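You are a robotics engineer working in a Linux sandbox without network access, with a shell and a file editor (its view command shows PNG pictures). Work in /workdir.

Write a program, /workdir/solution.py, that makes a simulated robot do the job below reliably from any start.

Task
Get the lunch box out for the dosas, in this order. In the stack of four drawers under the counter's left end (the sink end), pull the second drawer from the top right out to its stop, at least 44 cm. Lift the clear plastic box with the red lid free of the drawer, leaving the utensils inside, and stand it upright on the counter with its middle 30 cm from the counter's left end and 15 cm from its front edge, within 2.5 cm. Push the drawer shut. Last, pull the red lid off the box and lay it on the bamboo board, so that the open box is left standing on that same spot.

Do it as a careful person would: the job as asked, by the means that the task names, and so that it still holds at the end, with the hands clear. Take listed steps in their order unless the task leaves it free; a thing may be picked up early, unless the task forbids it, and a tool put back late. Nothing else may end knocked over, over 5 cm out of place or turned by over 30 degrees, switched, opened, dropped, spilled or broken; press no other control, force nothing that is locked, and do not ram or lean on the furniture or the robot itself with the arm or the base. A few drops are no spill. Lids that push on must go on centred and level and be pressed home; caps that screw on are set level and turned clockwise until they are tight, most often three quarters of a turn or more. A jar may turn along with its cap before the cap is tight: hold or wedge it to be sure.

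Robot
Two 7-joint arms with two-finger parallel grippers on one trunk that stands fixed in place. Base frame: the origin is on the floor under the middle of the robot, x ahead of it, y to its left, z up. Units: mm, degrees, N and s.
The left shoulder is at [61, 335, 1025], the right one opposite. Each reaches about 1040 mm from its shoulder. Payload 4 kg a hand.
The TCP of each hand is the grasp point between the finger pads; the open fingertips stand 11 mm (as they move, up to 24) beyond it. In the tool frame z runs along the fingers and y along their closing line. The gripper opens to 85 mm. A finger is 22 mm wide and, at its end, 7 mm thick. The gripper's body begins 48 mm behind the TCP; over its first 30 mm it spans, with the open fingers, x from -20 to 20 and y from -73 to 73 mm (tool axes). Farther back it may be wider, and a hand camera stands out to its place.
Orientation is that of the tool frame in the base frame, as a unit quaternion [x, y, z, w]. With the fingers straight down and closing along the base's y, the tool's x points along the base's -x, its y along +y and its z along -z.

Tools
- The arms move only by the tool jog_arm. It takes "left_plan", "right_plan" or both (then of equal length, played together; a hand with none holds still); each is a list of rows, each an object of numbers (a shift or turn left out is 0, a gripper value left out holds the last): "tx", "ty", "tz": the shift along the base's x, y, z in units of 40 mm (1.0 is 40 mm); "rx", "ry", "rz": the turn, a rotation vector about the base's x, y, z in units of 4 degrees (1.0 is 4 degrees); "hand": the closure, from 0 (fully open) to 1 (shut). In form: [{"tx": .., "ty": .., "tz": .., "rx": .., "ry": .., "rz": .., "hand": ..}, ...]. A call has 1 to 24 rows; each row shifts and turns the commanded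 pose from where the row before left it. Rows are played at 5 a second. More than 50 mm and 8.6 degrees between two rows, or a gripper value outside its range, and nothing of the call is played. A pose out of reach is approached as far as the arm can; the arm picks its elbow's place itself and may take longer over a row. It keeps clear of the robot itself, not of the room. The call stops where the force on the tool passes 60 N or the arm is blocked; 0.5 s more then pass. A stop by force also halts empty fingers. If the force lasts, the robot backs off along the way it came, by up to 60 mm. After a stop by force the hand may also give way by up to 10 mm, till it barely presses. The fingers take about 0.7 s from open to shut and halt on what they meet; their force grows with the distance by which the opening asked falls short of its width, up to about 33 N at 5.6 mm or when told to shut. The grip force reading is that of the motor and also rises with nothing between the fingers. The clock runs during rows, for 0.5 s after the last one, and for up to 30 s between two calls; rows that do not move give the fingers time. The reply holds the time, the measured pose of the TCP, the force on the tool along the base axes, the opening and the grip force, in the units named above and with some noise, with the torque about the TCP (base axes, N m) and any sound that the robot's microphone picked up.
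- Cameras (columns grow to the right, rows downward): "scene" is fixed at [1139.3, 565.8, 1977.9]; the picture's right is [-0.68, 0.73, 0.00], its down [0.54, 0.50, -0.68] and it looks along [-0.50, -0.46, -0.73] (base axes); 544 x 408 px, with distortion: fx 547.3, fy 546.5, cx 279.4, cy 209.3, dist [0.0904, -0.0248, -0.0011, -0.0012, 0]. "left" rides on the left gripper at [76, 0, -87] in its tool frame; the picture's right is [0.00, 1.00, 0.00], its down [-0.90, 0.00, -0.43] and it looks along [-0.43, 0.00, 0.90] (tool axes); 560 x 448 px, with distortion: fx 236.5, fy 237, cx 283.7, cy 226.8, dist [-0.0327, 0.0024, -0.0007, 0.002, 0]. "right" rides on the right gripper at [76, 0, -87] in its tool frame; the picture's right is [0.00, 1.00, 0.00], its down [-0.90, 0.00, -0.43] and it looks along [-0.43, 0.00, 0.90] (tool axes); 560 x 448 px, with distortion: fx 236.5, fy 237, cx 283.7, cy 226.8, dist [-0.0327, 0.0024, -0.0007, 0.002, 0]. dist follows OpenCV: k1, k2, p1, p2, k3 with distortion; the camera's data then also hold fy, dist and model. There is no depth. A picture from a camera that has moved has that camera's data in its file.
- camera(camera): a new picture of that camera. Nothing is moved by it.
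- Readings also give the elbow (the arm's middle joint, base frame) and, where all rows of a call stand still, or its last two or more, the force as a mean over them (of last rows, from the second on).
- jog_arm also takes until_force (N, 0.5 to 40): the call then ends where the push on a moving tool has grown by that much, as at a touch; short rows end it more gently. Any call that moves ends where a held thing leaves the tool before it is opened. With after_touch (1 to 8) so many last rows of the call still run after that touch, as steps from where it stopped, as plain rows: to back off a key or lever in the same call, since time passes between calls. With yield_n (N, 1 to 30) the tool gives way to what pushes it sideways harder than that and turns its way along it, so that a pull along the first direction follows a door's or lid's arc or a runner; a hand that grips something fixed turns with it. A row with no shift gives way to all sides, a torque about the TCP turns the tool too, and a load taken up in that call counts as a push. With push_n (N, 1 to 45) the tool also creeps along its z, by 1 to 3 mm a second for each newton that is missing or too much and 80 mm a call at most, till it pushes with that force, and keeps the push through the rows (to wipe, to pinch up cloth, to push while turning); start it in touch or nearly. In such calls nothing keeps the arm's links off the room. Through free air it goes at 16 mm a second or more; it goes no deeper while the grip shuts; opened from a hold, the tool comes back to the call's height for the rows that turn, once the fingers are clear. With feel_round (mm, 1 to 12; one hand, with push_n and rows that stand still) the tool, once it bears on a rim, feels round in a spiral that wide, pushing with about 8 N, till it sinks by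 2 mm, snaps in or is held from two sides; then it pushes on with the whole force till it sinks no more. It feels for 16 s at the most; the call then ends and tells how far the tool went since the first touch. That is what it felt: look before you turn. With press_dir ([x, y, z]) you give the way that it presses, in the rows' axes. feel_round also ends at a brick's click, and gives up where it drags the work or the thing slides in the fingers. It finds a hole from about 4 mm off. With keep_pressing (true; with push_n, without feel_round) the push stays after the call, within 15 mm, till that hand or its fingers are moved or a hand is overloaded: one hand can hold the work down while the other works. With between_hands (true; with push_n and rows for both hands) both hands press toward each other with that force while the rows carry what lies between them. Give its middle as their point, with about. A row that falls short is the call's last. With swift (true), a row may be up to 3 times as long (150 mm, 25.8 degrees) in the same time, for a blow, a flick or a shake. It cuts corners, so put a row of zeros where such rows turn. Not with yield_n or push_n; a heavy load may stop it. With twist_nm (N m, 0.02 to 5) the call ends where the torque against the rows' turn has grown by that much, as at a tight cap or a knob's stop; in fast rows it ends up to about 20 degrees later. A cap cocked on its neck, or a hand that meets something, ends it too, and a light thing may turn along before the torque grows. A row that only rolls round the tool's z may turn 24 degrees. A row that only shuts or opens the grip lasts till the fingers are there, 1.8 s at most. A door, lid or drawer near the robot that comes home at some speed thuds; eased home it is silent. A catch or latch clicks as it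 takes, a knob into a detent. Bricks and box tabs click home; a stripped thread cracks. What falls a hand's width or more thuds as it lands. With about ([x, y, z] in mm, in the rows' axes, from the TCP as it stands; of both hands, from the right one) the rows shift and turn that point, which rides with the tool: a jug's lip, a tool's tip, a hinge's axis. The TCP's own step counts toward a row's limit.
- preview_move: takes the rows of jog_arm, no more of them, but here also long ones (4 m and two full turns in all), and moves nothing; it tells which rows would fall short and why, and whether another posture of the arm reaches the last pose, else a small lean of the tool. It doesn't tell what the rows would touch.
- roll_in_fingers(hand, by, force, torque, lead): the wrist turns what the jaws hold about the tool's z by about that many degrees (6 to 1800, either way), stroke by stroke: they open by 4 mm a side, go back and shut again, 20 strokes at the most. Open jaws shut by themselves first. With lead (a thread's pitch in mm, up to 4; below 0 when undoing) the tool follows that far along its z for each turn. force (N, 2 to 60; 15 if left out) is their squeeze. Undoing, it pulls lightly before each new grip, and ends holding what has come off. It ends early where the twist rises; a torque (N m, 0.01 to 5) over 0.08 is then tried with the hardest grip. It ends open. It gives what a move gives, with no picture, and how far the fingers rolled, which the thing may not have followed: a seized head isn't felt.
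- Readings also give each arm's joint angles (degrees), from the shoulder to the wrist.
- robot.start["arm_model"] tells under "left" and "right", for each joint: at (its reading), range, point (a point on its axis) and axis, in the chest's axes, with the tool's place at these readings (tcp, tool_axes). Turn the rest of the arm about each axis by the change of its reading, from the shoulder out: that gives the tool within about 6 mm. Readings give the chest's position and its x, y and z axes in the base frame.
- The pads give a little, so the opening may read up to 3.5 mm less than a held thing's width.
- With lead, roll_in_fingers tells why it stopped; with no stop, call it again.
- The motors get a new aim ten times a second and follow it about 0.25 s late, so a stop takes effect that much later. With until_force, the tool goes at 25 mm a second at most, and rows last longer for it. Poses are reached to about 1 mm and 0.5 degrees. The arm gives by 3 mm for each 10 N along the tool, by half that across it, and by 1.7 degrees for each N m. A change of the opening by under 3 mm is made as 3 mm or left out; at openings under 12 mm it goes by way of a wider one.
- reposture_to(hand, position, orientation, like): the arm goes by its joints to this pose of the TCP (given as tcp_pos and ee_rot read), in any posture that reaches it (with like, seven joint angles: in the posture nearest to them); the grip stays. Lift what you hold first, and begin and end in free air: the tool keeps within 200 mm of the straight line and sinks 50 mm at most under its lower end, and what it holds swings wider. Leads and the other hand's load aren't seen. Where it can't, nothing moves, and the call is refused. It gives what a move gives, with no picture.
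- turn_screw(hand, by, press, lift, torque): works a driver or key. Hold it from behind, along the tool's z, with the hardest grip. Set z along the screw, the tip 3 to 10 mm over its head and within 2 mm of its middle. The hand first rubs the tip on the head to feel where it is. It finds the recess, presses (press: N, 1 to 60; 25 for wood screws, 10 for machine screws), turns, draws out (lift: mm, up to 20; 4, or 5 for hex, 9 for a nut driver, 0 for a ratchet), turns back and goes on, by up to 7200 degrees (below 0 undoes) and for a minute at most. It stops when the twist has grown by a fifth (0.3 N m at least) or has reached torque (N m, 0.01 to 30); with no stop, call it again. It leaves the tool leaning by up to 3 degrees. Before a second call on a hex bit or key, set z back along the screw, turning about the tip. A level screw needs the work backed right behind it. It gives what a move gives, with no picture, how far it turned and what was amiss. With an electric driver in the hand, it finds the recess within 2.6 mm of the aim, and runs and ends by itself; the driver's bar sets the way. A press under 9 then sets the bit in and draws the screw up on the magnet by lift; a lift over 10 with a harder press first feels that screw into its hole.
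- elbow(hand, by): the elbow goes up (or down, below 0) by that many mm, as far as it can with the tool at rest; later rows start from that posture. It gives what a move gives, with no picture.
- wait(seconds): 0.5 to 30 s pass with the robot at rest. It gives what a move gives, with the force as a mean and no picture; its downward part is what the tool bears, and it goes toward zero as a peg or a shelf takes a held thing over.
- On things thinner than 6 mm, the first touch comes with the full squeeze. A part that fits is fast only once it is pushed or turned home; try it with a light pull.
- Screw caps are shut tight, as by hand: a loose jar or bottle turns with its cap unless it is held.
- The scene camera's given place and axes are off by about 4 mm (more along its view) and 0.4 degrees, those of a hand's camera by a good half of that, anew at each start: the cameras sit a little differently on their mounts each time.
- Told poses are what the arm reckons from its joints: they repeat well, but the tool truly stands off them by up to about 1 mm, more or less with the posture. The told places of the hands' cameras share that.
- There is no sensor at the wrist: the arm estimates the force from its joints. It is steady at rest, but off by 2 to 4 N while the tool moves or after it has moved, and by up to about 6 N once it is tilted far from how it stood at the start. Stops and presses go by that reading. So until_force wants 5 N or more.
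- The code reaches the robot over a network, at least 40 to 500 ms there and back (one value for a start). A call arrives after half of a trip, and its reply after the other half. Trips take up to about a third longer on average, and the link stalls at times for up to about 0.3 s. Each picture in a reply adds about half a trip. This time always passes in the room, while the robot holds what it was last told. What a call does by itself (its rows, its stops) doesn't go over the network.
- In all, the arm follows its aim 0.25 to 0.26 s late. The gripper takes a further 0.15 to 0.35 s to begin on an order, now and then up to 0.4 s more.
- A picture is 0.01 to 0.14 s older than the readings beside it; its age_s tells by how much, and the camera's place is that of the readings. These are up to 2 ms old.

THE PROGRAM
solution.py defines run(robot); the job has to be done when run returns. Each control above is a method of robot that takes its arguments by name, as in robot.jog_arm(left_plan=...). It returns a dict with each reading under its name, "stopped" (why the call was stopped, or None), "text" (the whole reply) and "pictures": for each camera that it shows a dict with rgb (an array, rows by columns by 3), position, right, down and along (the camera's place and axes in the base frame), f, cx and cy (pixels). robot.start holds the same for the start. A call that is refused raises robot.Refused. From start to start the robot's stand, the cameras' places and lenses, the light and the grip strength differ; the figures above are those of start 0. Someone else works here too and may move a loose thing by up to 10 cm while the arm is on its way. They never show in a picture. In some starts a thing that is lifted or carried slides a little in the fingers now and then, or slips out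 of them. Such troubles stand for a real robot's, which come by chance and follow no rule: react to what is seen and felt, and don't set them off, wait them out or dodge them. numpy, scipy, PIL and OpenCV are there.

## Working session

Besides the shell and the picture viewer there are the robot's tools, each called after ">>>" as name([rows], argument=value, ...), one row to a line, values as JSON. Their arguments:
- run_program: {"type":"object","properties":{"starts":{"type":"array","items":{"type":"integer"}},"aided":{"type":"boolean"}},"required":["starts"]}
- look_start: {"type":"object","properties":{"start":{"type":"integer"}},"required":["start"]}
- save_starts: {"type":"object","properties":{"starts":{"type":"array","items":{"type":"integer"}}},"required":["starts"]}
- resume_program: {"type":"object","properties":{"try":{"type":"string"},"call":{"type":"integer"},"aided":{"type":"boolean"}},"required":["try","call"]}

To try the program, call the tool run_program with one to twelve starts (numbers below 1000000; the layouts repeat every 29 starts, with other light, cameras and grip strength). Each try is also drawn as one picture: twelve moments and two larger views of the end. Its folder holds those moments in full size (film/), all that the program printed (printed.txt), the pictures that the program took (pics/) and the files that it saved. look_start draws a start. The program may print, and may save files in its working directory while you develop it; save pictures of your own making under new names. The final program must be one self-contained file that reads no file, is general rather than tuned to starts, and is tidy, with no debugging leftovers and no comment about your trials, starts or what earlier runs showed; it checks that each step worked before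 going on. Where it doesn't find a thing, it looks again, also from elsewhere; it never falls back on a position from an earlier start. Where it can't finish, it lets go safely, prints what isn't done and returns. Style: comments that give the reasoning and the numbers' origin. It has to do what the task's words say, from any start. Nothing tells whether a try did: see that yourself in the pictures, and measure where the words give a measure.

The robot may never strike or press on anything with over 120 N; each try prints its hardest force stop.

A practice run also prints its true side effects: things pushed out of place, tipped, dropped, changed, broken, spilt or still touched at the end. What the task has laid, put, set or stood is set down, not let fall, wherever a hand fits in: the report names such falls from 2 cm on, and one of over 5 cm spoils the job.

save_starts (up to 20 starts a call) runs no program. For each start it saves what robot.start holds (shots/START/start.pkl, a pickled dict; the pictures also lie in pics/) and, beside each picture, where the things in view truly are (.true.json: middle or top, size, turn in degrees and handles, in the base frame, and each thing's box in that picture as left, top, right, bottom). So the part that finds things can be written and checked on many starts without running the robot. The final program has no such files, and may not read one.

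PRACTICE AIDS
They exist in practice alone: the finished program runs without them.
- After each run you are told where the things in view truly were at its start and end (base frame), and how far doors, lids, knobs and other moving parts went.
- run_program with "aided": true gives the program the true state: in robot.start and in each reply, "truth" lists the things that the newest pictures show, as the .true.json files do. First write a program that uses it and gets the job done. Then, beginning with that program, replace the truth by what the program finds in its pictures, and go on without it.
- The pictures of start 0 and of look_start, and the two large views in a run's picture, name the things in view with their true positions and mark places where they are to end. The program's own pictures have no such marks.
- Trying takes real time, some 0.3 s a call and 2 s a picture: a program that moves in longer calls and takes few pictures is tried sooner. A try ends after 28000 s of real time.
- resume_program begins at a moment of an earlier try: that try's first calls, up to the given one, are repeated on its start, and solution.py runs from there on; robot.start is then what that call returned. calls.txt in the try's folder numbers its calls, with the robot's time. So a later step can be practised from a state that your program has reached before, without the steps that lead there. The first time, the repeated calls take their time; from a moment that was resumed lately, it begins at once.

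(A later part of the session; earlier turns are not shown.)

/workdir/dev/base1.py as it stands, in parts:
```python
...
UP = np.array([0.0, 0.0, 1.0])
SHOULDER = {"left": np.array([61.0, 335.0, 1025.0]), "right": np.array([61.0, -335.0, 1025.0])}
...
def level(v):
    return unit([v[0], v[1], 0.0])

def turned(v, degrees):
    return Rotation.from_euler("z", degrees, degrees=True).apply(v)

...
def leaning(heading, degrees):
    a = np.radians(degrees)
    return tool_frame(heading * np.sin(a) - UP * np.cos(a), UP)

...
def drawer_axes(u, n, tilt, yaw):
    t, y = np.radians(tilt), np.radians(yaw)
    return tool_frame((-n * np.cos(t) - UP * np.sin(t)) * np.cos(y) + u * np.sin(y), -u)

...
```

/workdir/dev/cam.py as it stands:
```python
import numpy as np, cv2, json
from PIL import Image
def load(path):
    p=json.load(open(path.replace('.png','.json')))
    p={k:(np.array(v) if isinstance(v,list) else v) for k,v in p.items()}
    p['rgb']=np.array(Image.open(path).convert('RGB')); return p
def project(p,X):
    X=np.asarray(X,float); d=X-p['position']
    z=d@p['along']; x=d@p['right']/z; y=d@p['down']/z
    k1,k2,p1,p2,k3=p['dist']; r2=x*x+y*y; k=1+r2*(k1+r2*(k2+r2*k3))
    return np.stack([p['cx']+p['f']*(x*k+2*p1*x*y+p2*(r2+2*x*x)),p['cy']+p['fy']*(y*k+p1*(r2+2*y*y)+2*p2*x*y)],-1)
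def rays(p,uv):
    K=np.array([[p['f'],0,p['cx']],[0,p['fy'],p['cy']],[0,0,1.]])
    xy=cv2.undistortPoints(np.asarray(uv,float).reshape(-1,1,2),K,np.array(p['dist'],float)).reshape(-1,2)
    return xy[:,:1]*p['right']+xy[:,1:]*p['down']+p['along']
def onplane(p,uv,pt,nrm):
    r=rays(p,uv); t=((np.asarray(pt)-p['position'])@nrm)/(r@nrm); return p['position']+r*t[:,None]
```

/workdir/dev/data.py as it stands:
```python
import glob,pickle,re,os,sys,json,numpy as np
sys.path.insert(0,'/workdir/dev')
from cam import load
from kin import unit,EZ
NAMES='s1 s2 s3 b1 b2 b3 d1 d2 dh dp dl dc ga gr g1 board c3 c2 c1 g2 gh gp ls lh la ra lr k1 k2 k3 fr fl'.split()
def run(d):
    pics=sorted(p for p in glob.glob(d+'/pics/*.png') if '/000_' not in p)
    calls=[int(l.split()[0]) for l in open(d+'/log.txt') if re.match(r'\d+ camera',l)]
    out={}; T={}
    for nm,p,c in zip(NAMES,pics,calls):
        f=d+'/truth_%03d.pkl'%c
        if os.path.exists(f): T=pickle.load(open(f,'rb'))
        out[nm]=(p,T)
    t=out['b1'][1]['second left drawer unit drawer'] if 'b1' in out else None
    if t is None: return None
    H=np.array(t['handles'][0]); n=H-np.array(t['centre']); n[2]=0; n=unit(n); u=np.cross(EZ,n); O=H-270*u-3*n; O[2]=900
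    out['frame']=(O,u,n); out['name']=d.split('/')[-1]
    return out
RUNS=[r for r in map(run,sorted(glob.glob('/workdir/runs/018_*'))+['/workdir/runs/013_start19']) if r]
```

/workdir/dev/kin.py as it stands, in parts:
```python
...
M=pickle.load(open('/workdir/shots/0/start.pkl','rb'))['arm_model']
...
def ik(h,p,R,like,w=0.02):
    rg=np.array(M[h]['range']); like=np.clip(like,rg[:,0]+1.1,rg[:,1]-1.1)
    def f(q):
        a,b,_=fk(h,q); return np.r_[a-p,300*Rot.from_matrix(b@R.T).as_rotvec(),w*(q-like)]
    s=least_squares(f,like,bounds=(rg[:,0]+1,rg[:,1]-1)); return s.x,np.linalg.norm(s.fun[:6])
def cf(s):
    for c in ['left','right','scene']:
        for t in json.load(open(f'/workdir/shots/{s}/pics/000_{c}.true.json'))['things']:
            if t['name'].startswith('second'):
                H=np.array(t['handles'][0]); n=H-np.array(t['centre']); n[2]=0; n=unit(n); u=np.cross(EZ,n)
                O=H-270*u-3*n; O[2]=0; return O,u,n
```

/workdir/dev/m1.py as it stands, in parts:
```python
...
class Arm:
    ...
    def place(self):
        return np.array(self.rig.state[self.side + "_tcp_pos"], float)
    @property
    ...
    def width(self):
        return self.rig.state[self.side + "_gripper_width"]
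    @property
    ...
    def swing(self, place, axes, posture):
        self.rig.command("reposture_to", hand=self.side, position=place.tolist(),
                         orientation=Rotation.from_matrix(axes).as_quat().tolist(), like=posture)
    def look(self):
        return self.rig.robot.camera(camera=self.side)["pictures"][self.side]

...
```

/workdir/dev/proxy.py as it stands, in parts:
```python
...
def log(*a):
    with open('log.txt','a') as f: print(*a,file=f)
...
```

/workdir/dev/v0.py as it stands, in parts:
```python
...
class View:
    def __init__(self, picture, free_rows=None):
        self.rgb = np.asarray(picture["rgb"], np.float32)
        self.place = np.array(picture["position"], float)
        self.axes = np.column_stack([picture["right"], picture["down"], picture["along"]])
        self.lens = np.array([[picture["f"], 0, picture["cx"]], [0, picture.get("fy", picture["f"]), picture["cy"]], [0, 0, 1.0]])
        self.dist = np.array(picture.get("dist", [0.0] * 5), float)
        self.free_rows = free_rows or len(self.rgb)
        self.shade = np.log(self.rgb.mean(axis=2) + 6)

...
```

```bash
cd /workdir; cat > /tmp/d.py <<'EOF'
import sys; sys.path.insert(0,'dev')
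from kin import *
exec(open('dev/base1.py').read())
print(M['left']['range'])
np.set_printoptions(suppress=True,precision=0,linewidth=200)
mins=[]
for s in range(29):
    O,u,n=cf(s); O=O+12*u+900*UP; P=lambda a,b,z:O+a*u+b*n+z*UP
    R=drawer_axes(u,n,35,10); q,e=ik('left',P(250,200,100),R,[-60,40,-55,120,0,10,-20])
    G=P(295,-150,63); d=turned(level(G-SHOULDER['right']),-30)
    way=[(P(250,190,-220),drawer_axes(u,n,25,10)),(P(250,200,-100),R),(P(250,200,100),R),(G-260*d+110*UP,leaning(d,68))]
    row=[]
    for (p0,R0),(p1,R1) in zip(way,way[1:]):
        rv=Rotation.from_matrix(R1@R0.T).as_rotvec()
        row.append(min(np.linalg.norm(p0+(p1-p0)*t-310*(Rotation.from_rotvec(rv*t).as_matrix()@R0)[:,2]-SHOULDER['left']) for t in np.linspace(0,1,21)))
    if s%3==0 or min(row)<290: print(s,q,round(e),np.array(row),np.degrees(np.linalg.norm(rv)).round())
EOF
python3 /tmp/d.py
```

```text
[[-175.0, 175.0], [-126.0, 126.0], [-175.0, 175.0], [2.0, 145.0], [-175.0, 175.0], [-117.0, 117.0], [-175.0, 175.0]]
0 [-42.  46. -70. 111. -11.  13. -29.] 0 [391. 388. 389.] 84.0
3 [-62.  45. -76. 119. -11.  11. -27.] 0 [345. 341. 344.] 84.0
6 [-53.  45. -73. 117. -12.  10. -29.] 0 [361. 357. 365.] 84.0
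9 [-40.  46. -68. 110. -11.  12. -30.] 0 [398. 395. 399.] 84.0
12 [-45.  45. -71. 113. -11.  11. -29.] 0 [379. 376. 381.] 84.0
15 [-42.  48. -67. 105. -10.  17. -28.] 0 [423. 420. 408.] 84.0
18 [-47.  45. -72. 115. -11.  12. -28.] 0 [372. 369. 372.] 84.0
21 [-57.  45. -76. 120. -11.  10. -28.] 0 [341. 338. 344.] 84.0
24 [-44.  46. -70. 111. -11.  14. -28.] 0 [395. 392. 389.] 84.0
27 [-55.  40. -77. 127. -14.  -2. -34.] 0 [301. 297. 329.] 85.0
```

```bash
cd /workdir; cat > dev/sol.py <<'EOF'
"""Fetch the lunch box from the second drawer, stand it on the counter, shut the drawer and take the lid off.

The right hand surveys the counter and carries the box and the lid, both by the lid's rim: the lid is wider than the
jaws open. The left hand works the drawer and holds the box down while the lid is pulled off. Places come from the hand
cameras, which are good to about 5 mm; every height that matters is then found by touch. Units: mm, degrees, N.
"""
import cv2
import numpy as np
from scipy import ndimage
from scipy.optimize import least_squares
from scipy.signal import find_peaks
from scipy.spatial.transform import Rotation

UP = np.array([0.0, 0.0, 1.0])

# The robot, from its data sheet and arm model.
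RIGHT_SHOULDER = np.array([61.0, -335.0, 1025.0])
WRIST_BEHIND_TCP = 310.0
WRIST_REACH = 710.0       # with the elbow still a little bent
FULL_OPENING = 85.0
NARROW_OPENING = 34.0     # 11 mm of play on each side of a 12 mm bar or rim
FINGER_LENGTH = 23.5      # of nearly shut fingers, beyond the TCP
FINGER_HALF_WIDTH = 11.0

# The task.
LEAST_TRAVEL = 440.0
SPOT_ALONG = 295.0        # the slab ends in a 10 mm joint to the sink's top; 300 mm from the joint's middle
SPOT_DEPTH = 150.0
SPOT_PLAY = 8.0           # the share of the 25 mm that placing may use; the rest is the camera's

# The things. The lid's place is the middle of its flat panel.
WORKTOP_HEIGHT = 900.0    # the kitchen standard, only to aim the first pictures
BOARD_THICKNESS = 18.0
LID_ON_BOX = 63.0         # the panel above the box's foot
LID_ON_FLAPS = 24.0       # the panel of the loose lid, which stands on its two end flaps
RIM_OFFSET = 43.0         # from the lid's long axis to the middle of its rim, which is 12 wide and 4 above the panel
PEEL_BACK = 48.0          # from the lid's middle to just short of where the rim curves
BOX_WIDTH = 78.0          # under the lid's skirt
# The lid's outline at its rim, skirt and flaps: level, half length, half width, corner radius.
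LID_LAYERS = np.array([[2.0, 84.7, 48.5, 29.0], [-12.0, 83.0, 47.5, 27.5], [-22.0, 81.0, 24.0, 3.0]])


class Trouble(Exception):
    """The job can't go on."""


class Slip(Exception):
    """What a hand held has left its fingers."""


# ---------------------------------------------------------------- geometry

def unit(vector):
    return np.asarray(vector, float) / np.linalg.norm(vector)


def level(vector):
    return unit([vector[0], vector[1], 0.0])


def bearing(degrees):
    return np.array([np.cos(np.radians(degrees)), np.sin(np.radians(degrees)), 0.0])


def turned(vector, degrees):
    return Rotation.from_euler("z", degrees, degrees=True).apply(vector)


def flat_distance(a, b):
    return np.linalg.norm((a - b)[:2])


def grid(origin, a, a_steps, b, b_steps):
    """Points of a plane: from row to row they step along a, from column to column along b."""
    return origin + np.multiply.outer(a_steps, a)[:, None] + np.multiply.outer(b_steps, b)[None]


def tool_axes(z, x):
    z = unit(z)
    x = unit(x - np.dot(x, z) * z)
    return np.column_stack([x, np.cross(z, x), z])


def leaning(heading, degrees):
    """Fingers that point down, but toward heading by so many degrees; the camera is on top."""
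    return tool_axes(heading * np.sin(np.radians(degrees)) - UP * np.cos(np.radians(degrees)), UP)


class Counter:
    """The counter's frame: from the front left corner of its top, along it, out into the room, and up."""

    def __init__(self, corner, out):
        self.corner, self.out, self.along = corner, out, np.cross(UP, out)

    def point(self, along, out, up):
        return self.corner + along * self.along + out * self.out + up * UP

    def offsets(self, points):
        return (points - self.corner) @ np.column_stack([self.along, self.out, UP])

    def facing(self, dip, swing):
        """Fingers that point at the drawers, dipped, swung along the counter, and closing across a level bar."""
        dip, swing = np.radians([dip, swing])
        square = -self.out * np.cos(dip) - UP * np.sin(dip)
        return tool_axes(square * np.cos(swing) + self.along * np.sin(swing), -self.along)


class Lid:
    """A place of the lid; heading runs along its long axis, away from the right shoulder."""

    def __init__(self, middle, heading):
        self.middle = middle
        self.heading = heading if heading @ (middle - RIGHT_SHOULDER) > 0 else -heading

    def shifted(self, shift):
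        return Lid(self.middle + shift, self.heading)


class Pinch:
    """A hold on the right one of the lid's long rims, so far back from its middle, with the hand leaning along it."""

    def __init__(self, back, *places):
        # The steeper the fingers, the more rim they take; they lean only as far as the arm's reach asks.
        self.back = back
        for self.lean in range(22, 46):
            wrists = [place - WRIST_BEHIND_TCP * axes[:, 2] for place, axes in map(self.pose, places)]
            if np.linalg.norm(np.array(wrists) - RIGHT_SHOULDER, axis=1).max() < WRIST_REACH:
                break

    def pose(self, lid, above=0.0):
        """The TCP's pose at which the fingers' lowest corners are this far above the panel, astride the rim."""
        axes = leaning(lid.heading, self.lean)
        corner = lid.middle + RIM_OFFSET * np.cross(lid.heading, UP) - self.back * lid.heading + above * UP
        return corner - FINGER_LENGTH * axes[:, 2] + FINGER_HALF_WIDTH * axes[:, 0], axes


# ---------------------------------------------------------------- pictures

class View:
    """A picture and its camera. The rows above clear_rows show nothing of the camera's own hand."""

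    def __init__(self, picture, fingertip):
        self.rgb = np.asarray(picture["rgb"], np.float32)
        self.place = np.array(picture["position"], float)
        self.axes = np.column_stack([picture["right"], picture["down"], picture["along"]])
        self.lens = np.array([[picture["f"], 0, picture["cx"]], [0, picture["fy"], picture["cy"]], [0, 0, 1.0]])
        self.dist = np.array(picture["dist"], float)
        self.clear_rows = int(self.pixels(fingertip)[1]) - 3
        # In logarithms, contrasts are the same in any light; the 6 keeps the grain of dark parts down.
        self.colour = np.log(self.rgb + 6)
        self.shade = self.colour[:self.clear_rows].mean(axis=2)

    def pixels(self, points):
        local = (points - self.place) @ self.axes
        x, y = (np.clip(local[..., i] / np.maximum(local[..., 2], 1e-3), -2, 2) for i in (0, 1))
        k1, k2, p1, p2, k3 = self.dist
        r2 = x * x + y * y
        gain = 1 + r2 * (k1 + r2 * (k2 + r2 * k3))
        bent = [x * gain + 2 * p1 * x * y + p2 * (r2 + 2 * x * x), y * gain + p1 * (r2 + 2 * y * y) + 2 * p2 * x * y]
        return np.stack(bent, axis=-1) * np.diag(self.lens)[:2] + self.lens[:2, 2]

    def rays(self, pixels):
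        flat = cv2.undistortPoints(np.asarray(pixels, float).reshape(-1, 1, 2), self.lens, self.dist)[:, 0]
        return np.column_stack([flat, np.ones(len(flat))]) @ self.axes.T

    def at_height(self, pixels, height):
        rays = self.rays(pixels)
        return self.place + rays * ((height - self.place[2]) / np.minimum(rays[:, 2], -0.05))[:, None]

    def sample(self, image, points):
        """What image shows at a grid of points, and which of them it covers."""
        where = self.pixels(points).astype(np.float32)
        seen = np.all((where > 1) & (where < np.array(image.shape[1::-1]) - 2), axis=-1)
        return cv2.remap(image, where, None, cv2.INTER_LINEAR, borderMode=cv2.BORDER_REPLICATE), seen


def blurred(image, sigma):
    return cv2.GaussianBlur(image, (0, 0), sigma)


def largest_patch(mask, least_width):
    disc = cv2.getStructuringElement(cv2.MORPH_ELLIPSE, (least_width, least_width))
    labels = ndimage.label(cv2.morphologyEx(mask.astype(np.uint8), cv2.MORPH_OPEN, disc))[0]
    return labels == 1 + np.argmax(np.bincount(labels.ravel(), minlength=2)[1:])


def outline(mask):
    """The pixels of a mask's outer edge, without those where the picture's border cuts it."""
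    contours = cv2.findContours(mask.astype(np.uint8), cv2.RETR_EXTERNAL, cv2.CHAIN_APPROX_NONE)[0]
    pixels = np.vstack([np.zeros((0, 2))] + [contour[:, 0] for contour in contours])
    return pixels[np.all((pixels > 3) & (pixels < np.array(mask.shape[::-1]) - 4), axis=1)]


# ---------------------------------------------------------------- the counter

def outer_line(depths):
    """How many of the outermost depths agree best, and on what; a bump on an edge is outvoted."""
    outer = depths[depths > depths.max() - 50]
    votes = np.sum(np.abs(outer[:, None] - outer) < 4, axis=1)
    return votes.max(), outer[votes.argmax()]


def rough_counter(view, height):
    """The counter to about 20 mm, from a view toward its left end. The granite is speckled, floor and walls aren't."""
    speckle = ndimage.median_filter(np.abs(blurred(view.shade, 0.8) - blurred(view.shade, 2.5)), 13)
    pixels = outline(largest_patch(speckle > 0.3 * np.percentile(speckle, 90), 17))
    if len(pixels) < 150:
        return None
    points = view.at_height(pixels, height)
    outs = [turned(level(-view.axes[:, 0]), turn) for turn in range(-45, 46)]
    votes, front, out = max(((*outer_line(points @ out), out) for out in outs), key=lambda line: line[0])
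    # The sink's top is set back, so a strip just behind the front edge holds no other edge than the left end.
    along, depth = np.cross(UP, out), front - points @ out
    strip = points[(depth > 25) & (depth < 90)]
    if votes < 40 or len(strip) < 20:
        return None
    return Counter(front * out - outer_line(strip @ -along)[1] * along + height * UP, out)


def counter_height(views, rough):
    """The height at which two views show the same speckles at the same places."""
    rises, likeness = np.arange(-60.0, 60.0), []
    for rise in rises:
        points = grid(rough.point(0, 0, rise), rough.along, np.arange(20, 200, 2), rough.out, np.arange(-180, -20, 2))
        images, seen = zip(*(view.sample(view.shade, points) for view in views))
        first, second = ((image - blurred(image, 4))[seen[0] & seen[1]] for image in images)
        likeness.append(np.corrcoef(first, second)[0, 1] if len(first) > 500 else 0)
    return rough.corner[2] + rises[np.argmax(likeness)] if max(likeness) > 0.4 else None


def granite_edge(view, middle, along, outward):
    """The point near middle where the speckles end. Only changes along the edge count, so its own step doesn't."""
    offsets = np.arange(-25, 25.1, 0.5)
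    strip, seen = view.sample(view.shade, grid(middle, along, np.arange(-30, 31), outward, offsets))
    speckle = np.abs(strip - ndimage.gaussian_filter1d(strip, 5, axis=0)).mean(axis=0)
    inside, outside = np.median(speckle[:25]), np.median(speckle[-25:])
    if not seen.all() or inside < 2 * outside:
        return None
    return middle + outward * offsets[np.argmax(np.cumsum(np.sign(speckle - (inside + 3 * outside) / 4)))]


def exact_counter(views, rough):
    """The counter to about 5 mm, from two views from above its top, where its sides are hidden."""
    height = counter_height(views, rough)
    rough = height and rough_counter(views[0], height)
    if rough is None:
        return None

    def edge(middles, along, outward):
        points = [granite_edge(view, middle, along, outward) for view in views for middle in middles]
        return rough.offsets(np.reshape([point for point in points if point is not None], (-1, 3)))

    front = edge([rough.point(along, 0, 0) for along in range(40, 320, 20)], rough.along, rough.out)
    end = edge([rough.point(0, -depth, 0) for depth in (40, 55, 70)], rough.out, -rough.along)
    if len(front) < 8 or len(end) < 3:
        return None
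    slope, offset = least_squares(lambda line: np.polyval(line, front[:, 0]) - front[:, 1], [0, 0], loss="cauchy").x
    along = np.median(end[:, 0] + slope * end[:, 1])
    return Counter(rough.point(along, offset + slope * along, 0), unit(rough.out - slope * rough.along))


# ---------------------------------------------------------------- handles, lid and board

def bars_in(view, counter):
    """The middles of the bar handles from the top down, in the counter's frame, as if they were flush with its edge."""
    drops, alongs = np.arange(50.0, 650.0), np.arange(80.0, 440.0, 2.0)
    # Steel is less yellow than the cream fronts, whether it glints or not.
    blueness = view.colour[..., 2] - view.colour[..., :2].mean(axis=2)
    steel, seen = view.sample(blueness, grid(counter.corner, -UP, drops, counter.along, alongs))
    steel = blurred((steel - ndimage.median_filter(steel, (61, 1))) * seen, 1.5)
    stroke = np.percentile(steel, 70, axis=1)
    bars = []
    # Peaks nearer than 75 mm to a stronger one are its shadow.
    for row in find_peaks(stroke, height=0.35 * stroke.max(), distance=75)[0]:
        band = slice(max(row - 12, 0), row + 13)
        drop = np.average(drops[band], weights=np.maximum(stroke[band] - stroke[row] / 2, 0))
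        covered = alongs[largest_patch(steel[max(row - 3, 0):row + 4].max(axis=0)[None] > stroke[row] / 3, 1)[0]]
        if len(covered) > 50:
            bars.append(np.array([covered.mean(), 0, -drop]))
    return bars


def second_handle(views, counter):
    """The middle of the second of the four bars, where the sight lines from two heights cross."""
    stacks = [bars_in(view, counter) for view in views]
    if any(len(stack) != 4 for stack in stacks):
        return None
    eyes = np.array([counter.offsets(view.place) for view in views])
    sights = np.array([stack[1] for stack in stacks]) - eyes
    shares = np.linalg.solve(np.column_stack([sights[0, 1:], -sights[1, 1:]]), eyes[1, 1:] - eyes[0, 1:])
    middle = np.mean(eyes + shares[:, None] * sights, axis=0)
    return counter.point(*middle) if abs(middle[1]) < 40 else None


def red_outlines(view):
    """The outlines of red patches. Wood and pink specks fail: their green lies halfway between red and blue."""
    doubled = cv2.resize(blurred(view.rgb[:view.clear_rows], 0.7), None, fx=2, fy=2)
    red, green, blue = np.moveaxis(doubled, 2, 0)
    mask = np.minimum(red - green, red - 2 * green + blue) > 0.33 * (red + 10)
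    labels = ndimage.label(ndimage.binary_fill_holes(mask))[0]
    patches = np.flatnonzero(np.bincount(labels.ravel())[1:] > 1200) + 1
    return [outline(labels == patch)[::4] / 2 - 0.25 for patch in patches]


def lid_misfit(pose, view, rays):
    """By how many pixels the rays miss the outline of a level lid at pose (x, y, z, bearing)."""
    heading = bearing(pose[3])
    depth = (pose[2] + LID_LAYERS[:, :1] - view.place[2]) / np.minimum(rays[:, 2], -0.05)
    points = (view.place - pose[:3] + depth[..., None] * rays) @ np.column_stack([heading, np.cross(UP, heading)])
    beyond = np.abs(points) - (LID_LAYERS[:, 1:3] - LID_LAYERS[:, 3:])[:, None]
    gaps = np.linalg.norm(np.maximum(beyond, 0), axis=2) + np.minimum(beyond.max(axis=2), 0) - LID_LAYERS[:, 3:]
    return np.min(gaps * view.lens[0, 0] / np.maximum(depth, 30), axis=0)


def lid_in(view, height, expected=None):
    """The lid within 45 mm of this height; its size in the picture gives the distance."""
    fits = []
    for pixels in red_outlines(view):
        if len(pixels) < 30:
            continue
        middle, size, angle = cv2.minAreaRect(view.at_height(pixels, height)[:, :2].astype(np.float32))
        if min(size) < 55:
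            continue
        starts = [[*middle, height, angle], [*middle, height, angle + 90]]
        if expected:
            starts.append([*expected.middle[:2], height, np.degrees(np.arctan2(*expected.heading[1::-1]))])
        play = np.array([100, 100, 45, 45])
        fits += [least_squares(lid_misfit, start, bounds=(start - play, start + play), loss="soft_l1",
                               args=(view, view.rays(pixels))) for start in np.array(starts)]
    best = min(fits, key=lambda fit: fit.cost / len(fit.fun), default=None)
    if best is None or np.percentile(np.abs(best.fun), 70) > 2.5:
        return None
    return Lid(best.x[:3], bearing(best.x[3]))


class Board:
    """The part of the bamboo board that a view shows: the largest patch on the counter that is yellower than granite."""

    def __init__(self, view, counter):
        points = grid(counter.point(0, 0, BOARD_THICKNESS), counter.along, np.arange(0, 1400, 4), counter.out,
                      np.arange(-750, 0, 4))
        colour, seen = view.sample(view.colour[:view.clear_rows], points)
        red, green, blue = np.moveaxis(blurred(colour, 2), 2, 0)
        seen &= red - green < 0.35
        self.middle, self.hull = None, None
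        # Bamboo's green over blue lies 0.16 above the granite's, which fills more than a third of the view.
        wood = seen & (green - blue > np.percentile((green - blue)[seen], 25) + 0.09) if seen.any() else seen
        patch = points[largest_patch(wood, 9)]
        if len(patch) > 1000:
            self.hull = cv2.convexHull(patch[:, :2].astype(np.float32))
            margins = np.array([self.margin(point) for point in patch[::7]])
            self.middle = patch[::7][margins > 0.9 * margins.max()].mean(axis=0)

    def margin(self, point):
        """How far inside the board's edge a point lies."""
        return -np.inf if self.hull is None else cv2.pointPolygonTest(self.hull, tuple(map(float, point[:2])), True)

    def has_room(self):
        """Whether the lid, 95 mm from its middle to a corner, fits on the middle of what is seen."""
        return self.hull is not None and self.margin(self.middle) > 100

    def bears(self, lid):
        return min(self.margin(lid.middle + end * 85 * lid.heading) for end in (-1, 1)) > 20


# ---------------------------------------------------------------- the arms

class Arms:
    """The robot and its latest readings."""

    def __init__(self, robot):
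        self.robot, self.readings = robot, robot.start

    def command(self, name, **options):
        self.readings = getattr(self.robot, name)(**options)
        return self.readings


class Arm:
    def __init__(self, arms, side):
        self.arms, self.side = arms, side

    @property
    def place(self):
        return np.array(self.arms.readings[self.side + "_tcp_pos"], float)

    @property
    def axes(self):
        return Rotation.from_quat(self.arms.readings[self.side + "_ee_rot"]).as_matrix()

    @property
    def width(self):
        return self.arms.readings[self.side + "_gripper_width"]

    def look(self):
        picture = self.arms.robot.camera(camera=self.side)["pictures"][self.side]
        return View(picture, self.place + self.axes @ [FINGER_HALF_WIDTH, 0, FINGER_LENGTH])

    def play(self, rows, **options):
        """Plays the rows, 24 to a call, and tells why they were stopped, if they were."""
        for first in range(0, len(rows), 24):
            stopped = self.arms.command("jog_arm", **{self.side + "_plan": rows[first:first + 24]}, **options)["stopped"]
            if stopped and "left the tool" in stopped:
                raise Slip
            if stopped:
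                return stopped
        return None

    def go(self, place, axes=None, step=40.0, **options):
        """Goes straight to a pose in rows of at most step mm; the shorter they are, the less they turn."""
        shift = place - self.place
        turn = np.zeros(3) if axes is None else Rotation.from_matrix(axes @ self.axes.T).as_rotvec(degrees=True)
        count = int(max(np.linalg.norm(shift) / step, np.linalg.norm(turn) / min(8.0, step / 4 + 1))) + 1
        row = dict(zip(("tx", "ty", "tz", "rx", "ry", "rz"), (np.append(shift / 40, turn / 4) / count).tolist()))
        return self.play([row] * count, **options)

    def move(self, place, axes=None, step=40.0, **options):
        """A move that is to meet nothing."""
        stopped = self.go(place, axes, step, **options)
        if stopped:
            raise Trouble(f"the {self.side} arm was stopped: {stopped}")

    def feel(self, place, axes=None, step=3.0, force=5.0):
        """A slow move that ends at a touch; tells whether there was one."""
        return bool(self.go(place, axes, step, until_force=force))

    def swing(self, place, axes, posture):
        """Goes to a pose in free air by the joints, which leaves the elbow the same way round whatever it was."""
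        try:
            self.arms.command("reposture_to", hand=self.side, position=place.tolist(),
                              orientation=Rotation.from_matrix(axes).as_quat().tolist(), like=posture)
        except self.arms.robot.Refused:
            self.move(place, axes)

    def open_to(self, width):
        self.play([{"hand": 1 - width / FULL_OPENING}])

    def holds(self, width):
        """Whether the shut jaws have stopped on something this wide; the pads give by up to 3.5 mm."""
        return abs(self.width - width) < 4

    def press_down(self, force, **options):
        self.play([{}] * 8, push_n=force, press_dir=[0, 0, -1], **options)


# ---------------------------------------------------------------- the job

class Job:
    def __init__(self, robot):
        arms = Arms(robot)
        self.left, self.right = Arm(arms, "left"), Arm(arms, "right")
        self.counter = self.handle = self.shut_place = self.spot = None
        self.carrying = False

    # ---- the counter

    def survey(self):
        """Finds the counter, which runs from the robot's right to ahead of it, and the box's spot on it."""
        left, right = self.left, self.right
        left.move(np.array([420.0, 480.0, 1150.0]))
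        right.move(np.append(right.place[:2], 1200.0))
        right.swing(np.array([650.0, -200.0, 1170.0]), leaning(bearing(50), 40), [-20, 30, -45, 70, 10, 55, 20])
        for x, y, heading in ((650, -200, 50), (650, -80, 40), (560, -150, 25), (700, -250, 70)):
            right.move(np.array([x, y, 1170.0]), leaning(bearing(heading), 40))
            rough = rough_counter(right.look(), WORKTOP_HEIGHT)
            if rough is None or not 600 < np.linalg.norm(rough.corner[:2]) < 1200:
                continue
            views = []
            for place in ((390, -70, 210), (250, -50, 180)):
                right.move(rough.point(*place), leaning(-rough.along, 40))
                views.append(right.look())
            self.counter = exact_counter(views, rough)
            if self.counter:
                break
        else:
            raise Trouble("the counter's left end was not found")
        # At this heading both hands can come at the box's near end, the left one under the right.
        middle = self.counter.point(SPOT_ALONG, -SPOT_DEPTH, LID_ON_BOX)
        self.spot = Lid(middle, turned(level(middle - RIGHT_SHOULDER), -30))
        right.move(self.counter.point(470, 80, 230))

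    # ---- the drawer

    def find_handle(self):
        counter = self.counter
        for along, out in ((250, 200), (285, 230), (215, 180)):
            views = []
            for up, dip in ((-100, 35), (-220, 25)):
                self.left.move(counter.point(along, out, up), counter.facing(dip, 10))
                views.append(self.left.look())
            handle = second_handle(views, counter)
            if handle is not None:
                return handle
        raise Trouble("the four drawer handles were not found")

    def take_handle(self, travel):
        """Takes the bar of the shut drawer; one that may stand out by travel is first pushed in by the fingertips."""
        left, counter = self.left, self.counter
        # Dipped and swung like this, the hand stays clear of the robot's own plate when the drawer is right out.
        axes = counter.facing(40, 28)
        # With the TCP 7 mm short of the bar, the fingertips stay off the front, which is 32 mm behind it.
        grasp = self.handle - 7 * counter.facing(40, 0)[:, 2]
        left.open_to(NARROW_OPENING)
        for distance in (85, 35):
            left.move(grasp + travel * counter.out - distance * axes[:, 2], axes)
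        left.feel(grasp + travel * counter.out, axes, step=5, force=6)
        if travel:
            left.feel(grasp, axes, step=5, force=25)
        left.open_to(0)
        # Giving way centres the jaws on the bar.
        left.play([{}] * 4, yield_n=6)
        return left.holds(12)

    def travel(self):
        return (self.left.place - self.shut_place) @ self.counter.out

    def pull_to_stop(self):
        """Pulls briskly while the stop can't come yet, then feels for it; tells whether the drawer got there."""
        left, out = self.left, self.counter.out
        try:
            left.go(self.shut_place + (LEAST_TRAVEL - 30) * out, step=20, yield_n=8)
            for force in (14, 30):
                if left.feel(left.place + 120 * out, step=5, force=force) and self.travel() > LEAST_TRAVEL + 5:
                    left.move(left.place - 1.5 * out)
                    return left.holds(12)
        except Slip:
            pass
        return False

    def open_drawer(self):
        """Leaves the left hand on the handle, ready to shut the drawer again."""
        left, counter = self.left, self.counter
        left.swing(counter.point(250, 200, 100), counter.facing(35, 10), [-50, 45, -72, 115, -11, 11, -29])
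        self.handle = self.find_handle()
        travel = 0.0
        for _ in range(3):
            held = self.take_handle(travel)
            self.shut_place = left.place
            if held and self.pull_to_stop():
                return
            travel = min(self.travel(), LEAST_TRAVEL)
            self.leave_handle()
            if not held and travel < 10:
                self.handle = self.find_handle()
        raise Trouble("the drawer did not come out to its stop")

    def leave_handle(self):
        self.left.open_to(NARROW_OPENING)
        self.left.move(self.left.place - 85 * self.left.axes[:, 2])

    def shut_drawer(self):
        """Eases the drawer home, and sees that its bar is back where it was."""
        left, out = self.left, self.counter.out
        try:
            left.go(self.shut_place + 30 * out, step=20, yield_n=8)
        except Slip:
            left.go(self.shut_place + 30 * out, step=10, yield_n=8)
        for force in (12, 25, 40):
            left.feel(self.shut_place - 20 * out, force=force)
            if self.travel() > 2:
                continue
            self.leave_handle()
            # The same camera from the same places repeats to a millimetre.
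            if (self.find_handle() - self.handle) @ out < 3:
                return
            self.take_handle(30)
        raise Trouble("the drawer did not shut")

    # ---- finding and pinching the lid

    def lid_from_above(self, rough):
        """Measures the lid from where all of it shows above the fingertips."""
        self.right.move(rough.middle - 125 * rough.heading + 130 * UP, leaning(rough.heading, 30))
        return lid_in(self.right.look(), rough.middle[2], rough)

    def find_lid(self, lookouts, expected=None):
        """Looks where the lid is expected, then from each lookout (a pose, and the height of a lid seen from there)."""
        self.right.open_to(NARROW_OPENING)
        lid = expected and self.lid_from_above(expected)
        for place, axes, height in lookouts:
            if lid:
                break
            self.cross_over(place, axes)
            rough = lid_in(self.right.look(), height)
            lid = rough and self.lid_from_above(rough)
        if not lid:
            raise Trouble("the red lid was not found lying level")
        return lid

    def cross_over(self, place, axes):
        """Takes the empty right hand to a lookout at a height that clears the counter and the box on it."""
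        right, height = self.right, max(place[2], self.counter.corner[2] + 150)
        if right.place[2] < height - 20:
            right.move(np.append(right.place[:2], height))
        right.move(np.append(place[:2], height), axes)
        if place[2] < height:
            right.move(place)

    def drawer_lookouts(self):
        # The box's lid is about as high as the drawer's handle, and a little higher.
        axes, height = leaning(-self.counter.along, 35), self.handle[2] + 25
        return [(self.counter.point(along, out, 40), axes, height) for along, out in ((390, 260), (470, 260), (390, 150))]

    def counter_lookouts(self):
        axes, height = leaning(-self.counter.out, 30), self.counter.corner[2] + 45
        return [(self.counter.point(along, out, 280), axes, height) for along, out in ((420, 60), (650, -100), (280, 80))]

    def take_rim(self, lid, pinch):
        """Pinches the rim and gives the lid's place as it is then held, or None with the hand open above it."""
        right = self.right
        right.move(*pinch.pose(lid, 60))
        # A last look, in case somebody has moved it.
        lid = lid_in(right.look(), lid.middle[2], lid)
        if lid is None or flat_distance(pinch.pose(lid)[0], right.place) > 15:
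            return None
        right.move(*pinch.pose(lid, 22))
        if right.feel(*pinch.pose(lid, -20), step=2):
            touched = lid.shifted((right.place - pinch.pose(lid)[0])[2] * UP)
            # Shutting fingers reach 1.6 mm farther, and must not bear on the panel.
            right.move(right.place + 1.6 * UP)
            right.open_to(0)
            if right.holds(12):
                return touched
        self.leave_rim()
        return None

    def leave_rim(self):
        self.right.open_to(NARROW_OPENING)
        self.carrying = False
        self.right.move(self.right.place + 50 * UP)

    def carry(self, pinch, lid, above=0.0, step=25.0):
        self.carrying = True
        self.right.move(*pinch.pose(lid, above), step=step)
        if self.right.width < 6:
            raise Slip

    def set_down(self, pinch, lid):
        """Lowers what is carried till it stands, lets go and rises."""
        self.carry(pinch, lid, 30)
        if not self.right.feel(*pinch.pose(lid, -25)):
            raise Trouble("nothing took the load where it was to be set down")
        self.leave_rim()

    # ---- the box

    def stand_box(self, expected=None):
        """Moves the shut box, from the drawer or the counter, until it is seen on its spot; gives its lid's place."""
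        counter, spot = self.counter, self.spot
        lookouts = self.counter_lookouts() if expected else self.drawer_lookouts() + self.counter_lookouts()
        for _ in range(7):
            lid = self.find_lid(lookouts, expected)
            in_drawer = lid.middle[2] < counter.corner[2]
            # The heading only has to suit the hands.
            if not in_drawer and flat_distance(lid.middle, spot.middle) < SPOT_PLAY and lid.heading @ spot.heading > 0.99:
                return lid
            # Pinched at the middle of its side, the box hangs level.
            pinch = Pinch(0, lid.shifted(120 * UP if in_drawer else 30 * UP), spot.shifted(30 * UP))
            expected, lid = lid, self.take_rim(lid, pinch)
            if lid is None:
                continue
            try:
                self.carry(pinch, lid, 30, step=8)
                if in_drawer:
                    # Out of the drawer, and above the top by 40 mm before the box comes near its edge.
                    self.carry(pinch, lid, 130, step=20)
                    self.carry(pinch, Lid(counter.point(SPOT_ALONG, 170, LID_ON_BOX), lid.heading), 40)
                self.set_down(pinch, spot)
                expected = spot
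            except Slip:
                print("The box slipped from the fingers; looking for it.")
                self.carrying, expected = False, None
        raise Trouble("the box could not be stood on its spot")

    def hold_box(self, lid):
        """The left hand takes the box's near end, under the lid and under the right hand, which keeps it in line."""
        left, heading = self.left, lid.heading
        # 68 degrees is as flat as the gripper's body clears the counter; its top then clears the lid's flap.
        axes, grasp = leaning(heading, 68), lid.middle - 50 * heading - 42 * UP
        left.move(grasp - 100 * heading + 25 * UP, axes)
        left.move(grasp - 60 * heading + 3 * UP, axes, step=20)
        left.feel(grasp, axes, step=5, force=6)
        if flat_distance(left.place, grasp) > 12:
            return False
        left.open_to(0)
        return left.holds(BOX_WIDTH)

    def leave_box(self, lid):
        self.left.open_to(FULL_OPENING)
        self.left.move(self.left.place - 65 * lid.heading + 8 * UP, step=10)
        self.park_left(lid)

    def park_left(self, lid):
        self.left.move(lid.middle - 260 * lid.heading + 80 * UP, leaning(lid.heading, 68))

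    def peel(self, tug):
        """Pulls the pinched corner up while the left hand presses the box down; tells whether the lid came off."""
        left, right = self.left, self.right
        seated = right.place[2]
        left.press_down(20, keep_pressing=True)
        try:
            # The arm is soft, about 1 N a millimetre, and so far out it can lift little more than 10 N for long:
            # where a slow pull fails, a short tug gives more.
            for rise, rows in ((16, 8), (tug, 1)):
                blocked = right.play([{"tz": rise / 40 / rows}] * rows)
                if right.place[2] > seated + 8:
                    right.move(np.append(right.place[:2], seated + 35), step=8)
                    return True
                if not blocked:
                    right.play([{"tz": -rise / 80}] * 2)
            return False
        finally:
            left.press_down(5)

    def open_box(self):
        """Pulls the lid off the box on its spot; gives the pinch that now holds it, or None if it has slipped since."""
        for tug in (22, 28, 34, 40):
            lid = self.stand_box(self.spot)
            pinch = Pinch(PEEL_BACK, lid.shifted(35 * UP))
            lid = self.take_rim(lid, pinch)
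            if lid is None:
                continue
            try:
                opened = self.hold_box(lid) and self.peel(tug) and self.left.holds(BOX_WIDTH) and self.right.holds(12)
            except Slip:
                opened = False
            if not opened:
                self.leave_rim()
            self.leave_box(lid)
            if opened:
                return pinch, lid
        raise Trouble("the lid did not come off")

    # ---- the lid

    def find_board(self):
        counter = self.counter
        for along, out in ((600, -100), (780, -100), (450, -60)):
            self.cross_over(counter.point(along, out, 280), leaning(-counter.out, 40))
            board = Board(self.right.look(), counter)
            if board.has_room():
                return board
        raise Trouble("the bamboo board was not found")

    def lay_lid(self):
        counter, right = self.counter, self.right
        board = self.find_board()
        self.left.open_to(FULL_OPENING)
        self.left.move(counter.point(250, 200, 100), counter.facing(35, 10))
        self.park_left(self.spot)
        pinch, lid = self.open_box()
        for _ in range(5):
            expected = lid
            try:
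                if pinch:
                    # Low along the free strip behind the front edge, then in toward the board.
                    heading = level(board.middle - RIGHT_SHOULDER)
                    along = counter.offsets(board.middle)[0]
                    self.carry(pinch, Lid(counter.point(along - 150, -150, 95), unit(lid.heading + heading)))
                    # The board may have been moved meanwhile.
                    self.carry(pinch, Lid(board.middle - 200 * heading, heading), 160)
                    again = Board(right.look(), counter)
                    board = again if again.has_room() else board
                    expected = Lid(board.middle + LID_ON_FLAPS * UP, heading)
                    self.set_down(pinch, expected)
            except Slip:
                print("The lid slipped from the fingers; looking for it.")
                self.carrying, expected = False, None
            lid = self.find_lid(self.counter_lookouts(), expected)
            board = self.find_board()
            if board.bears(lid):
                return
            pinch = Pinch(0, lid.shifted(60 * UP), Lid(board.middle + 50 * UP, lid.heading))
            held = self.take_rim(self.lid_from_above(lid) or lid, pinch)
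            if held:
                self.carry(pinch, held, 60, step=10)
            else:
                pinch = None
        raise Trouble("the lid could not be laid on the board")

    # ---- giving up

    def let_go(self):
        """Sets down what is carried on whatever lies below, opens both hands and draws them back."""
        if self.carrying:
            self.right.feel(self.right.place - 330 * UP, step=5)
        for arm in (self.right, self.left):
            arm.open_to(min(arm.width + 22, FULL_OPENING))
            arm.feel(arm.place - 70 * arm.axes[:, 2], step=5, force=10)


def run(robot):
    job = Job(robot)
    steps = [("find the counter", job.survey), ("pull the drawer out", job.open_drawer),
             ("stand the box on the counter", job.stand_box), ("shut the drawer", job.shut_drawer),
             ("pull the lid off and lay it on the board", job.lay_lid)]
    for index, (_, step) in enumerate(steps):
        try:
            step()
        except (Trouble, Slip, robot.Refused) as trouble:
            print(f"Stopped: {trouble}. Not done: " + "; ".join(name for name, _ in steps[index:]) + ".")
            try:
                job.let_go()
            except (Slip, robot.Refused):
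                print("The hands could not be drawn back.")
            return
    print("Done: the open box stands on its spot, the drawer is shut and the lid lies on the board.")
EOF
cat > dev/t4.py <<'EOF'
import sys,time; sys.path.insert(0,'/workdir/dev')
from data import RUNS; from cam import load
from sol import *
np.set_printoptions(linewidth=200,suppress=True,precision=1)
def V(path):
    p=load(path); R=np.column_stack([p['right'],p['down'],p['along']])
    return View(p,p['position']+R@[0,10.8,127.9])
if __name__=='__main__':
  E={}
  for r in RUNS[:11]:
    O,u,n=r['frame']; C=Counter(O+12*u,n)
    vs=[V(r[k][0]) for k in('s1','s2','s3')]
    c=exact_counter(vs[1:],rough_counter(vs[0],900))
    row=[C.offsets(c.point(295,-150,0))-[295,-150,0]]
    for k in 'board k2 fr'.split():
        if k not in r or (k!='board' and '51' in r['name']): continue
        t=time.time(); b=Board(V(r[k][0]),c); row+=[None if b.middle is None else np.r_[C.offsets(b.middle)[:2]-[702,-430],b.margin(b.middle)].round(0)]
    print(r['name'],*row,round(time.time()-t,1))
    for k in 'd1 d2 dh g1 gh board fr'.split():
        if k not in r or (k=='fr' and '51' in r['name']): continue
        v=V(r[k][0]); T=r[k][1]['lid']; cc=np.array(T['centre'])+4*UP; d=bearing(T['yaw'])
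        t=time.time(); l=lid_in(v,cc[2]+(20 if k in('d1','fr') else 3),Lid(cc+[4,4,0],turned(d,2)) if k in('dh','gh') else None)
        if l is None: print('   none',k); continue
        e=l.middle-cc; E.setdefault(k,[]).append([e@l.heading,e@np.cross(l.heading,UP),e[2],np.degrees(np.arcsin(np.cross(d,l.heading)[2])),time.time()-t])
  for k,e in E.items(): print(k,np.mean(e,0),np.abs(e).max(0))
EOF
python3 dev/t4.py
```

```text
018_start33 [ 1.6 -2.4 -3. ] [  3.  11. 165.] [ 67.  29. 137.] [-94. -17. 139.] 0.0
018_start36 [-2.6 -0.7  4. ] [ -0.   6. 164.] [ 68.  32. 131.] [-96. -18. 138.] 0.0
018_start38 [-3.7  3.5 -7. ] [ -2.   4. 165.] [ 69.  30. 131.] [-92. -23. 133.] 0.0
018_start39 [-2.5 -0.4 -4. ] [  1.   4. 166.] [ 61.  25. 141.] [-144.    1.   90.] 0.0
018_start42 [ 1.8 -1.1  1. ] [ -1.  10. 166.] [ 70.  34. 130.] [-92. -17. 136.] 0.0
018_start44 [-4.1  1.7 -3. ] [-10.   2. 166.] [ 75.  27. 137.] [-95. -20. 138.] 0.0
018_start46 [ 0.1 -1.6  4. ] [  3.  10. 165.] [ 56.   8. 155.] [-95. -15. 136.] 0.0
018_start49 [-3.6 -1.5 -1. ] [ -6.   5. 165.] 0.0
018_start51 [-0.2 -4.7 -4. ] [  3.   4. 166.] 0.0
018_start54 [-5.   1.3  2. ] [ -4.   4. 164.] [ 71.  27. 137.] [-97. -22. 138.] 0.0
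018_start55 [ 3.1  2.4 -3. ] [ -8.  10. 164.] [ 77.  21. 145.] [-98. -14. 137.] 0.0
   none dh
d1 [ 2.2 -1.5 -5.7 -0.4  0. ] [ 5.3  4.6 12.   1.1  0.1]
d2 [ 1.2 -0.7 -3.2 -0.1  0. ] [4.3 4.4 9.4 0.8 0.1]
dh [ 0.  -0.3 -1.2 -0.4  0. ] [3.2 4.4 8.  1.2 0.1]
g1 [ 1.2 -0.6 -2.8  0.3  0. ] [3.5 3.8 9.2 0.6 0.1]
gh [ 0.4 -0.6 -2.7  0.2  0. ] [3.7 3.9 9.1 0.7 0.1]
board [ 6.2  2.1 -8.2 -5.6  0.1] [19.8  5.6 17.2 11.7  0.1]
fr [ 1.2 -1.4 -2.7  0.2  0.1] [4.5 3.3 9.8 0.5 0.1]
```

```bash
cd /workdir; python3 - <<'EOF'
s=open('dev/sol.py').read()
old=s[s.index("        seen &= red - green < 0.35"):s.index("        if len(patch) > 1000:")]
new='''        lid = red - green > 0.35
        # Bamboo's green over blue lies 0.16 above the granite's, which fills more than a third of the view.
        wood = seen & ~lid & (green - blue > np.percentile((green - blue)[seen & ~lid], 25) + 0.09)
        # The lid may lie across the board; it joins the parts, but counts as none of them.
        joined = largest_patch(ndimage.binary_closing(wood | (seen & lid), iterations=2), 9)
        patch = points[joined & ndimage.binary_opening(wood, iterations=3)]
        self.middle, self.hull = None, None
'''
s=s.replace(old,new)
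s=s.replace('''            margins = np.array([self.margin(point) for point in patch[::7]])
            self.middle = patch[::7][margins > 0.9 * margins.max()].mean(axis=0)''','''            places = points[::3, ::3].reshape(-1, 3)
            margins = np.array([self.margin(place) for place in places])
            self.middle = places[margins > 0.9 * margins.max()].mean(axis=0)''')
open('dev/sol.py','w').write(s)
EOF
python3 dev/t4.py | head -12; cat > /tmp/d.py <<'EOF'
import sys; sys.path.insert(0,'dev')
from t4 import *
from PIL import Image
for r in RUNS[:11]:
    v=V(r['dh'][0]); T=r['dh'][1]['lid']; cc=np.array(T['centre'])+4*UP; d=bearing(T['yaw'])
    if lid_in(v,cc[2]+3,Lid(cc+[4,4,0],turned(d,2))) is None:
        im=v.rgb.copy()
        for o in red_outlines(v): o=o.round().astype(int); im[o[:,1],o[:,0]]=(0,255,0)
        Image.fromarray(im.astype(np.uint8)).resize((1120,896)).save('/tmp/a.png'); print(r['name'])
EOF
python3 /tmp/d.py
```

```text
018_start33 [ 1.6 -2.4 -3. ] [ -4.  10. 166.] [ 80.  18. 144.] [-77. -24. 136.] 0.0
018_start36 [-2.6 -0.7  4. ] [ -0.   6. 164.] [ 79.  23. 140.] [-80. -22. 136.] 0.0
018_start38 [-3.7  3.5 -7. ] [ -4.   7. 163.] [ 74.  32. 134.] [-87. -22. 131.] 0.0
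018_start39 [-2.5 -0.4 -4. ] [  2.   2. 164.] [ 69.  16. 143.] [-80. -23. 135.] 0.0
018_start42 [ 1.8 -1.1  1. ] [ -4.  10. 165.] [ 61.  37. 130.] [-81. -22. 134.] 0.0
018_start44 [-4.1  1.7 -3. ] [ -5.   4. 164.] [ 72.  29. 135.] [-80. -24. 135.] 0.0
018_start46 [ 0.1 -1.6  4. ] [ -2.   9. 166.] [ 58.   6. 157.] [-74. -24. 132.] 0.0
018_start49 [-3.6 -1.5 -1. ] [  2.   2. 164.] 0.0
018_start51 [-0.2 -4.7 -4. ] [  5.   5. 166.] 0.0
018_start54 [-5.   1.3  2. ] [ -6.   4. 164.] [ 69.  29. 135.] [-82. -24. 135.] 0.0
018_start55 [ 3.1  2.4 -3. ] [ -3.   6. 160.] [ 71.  22. 144.] [-86. -19. 135.] 0.0
   none dh
018_start55
```

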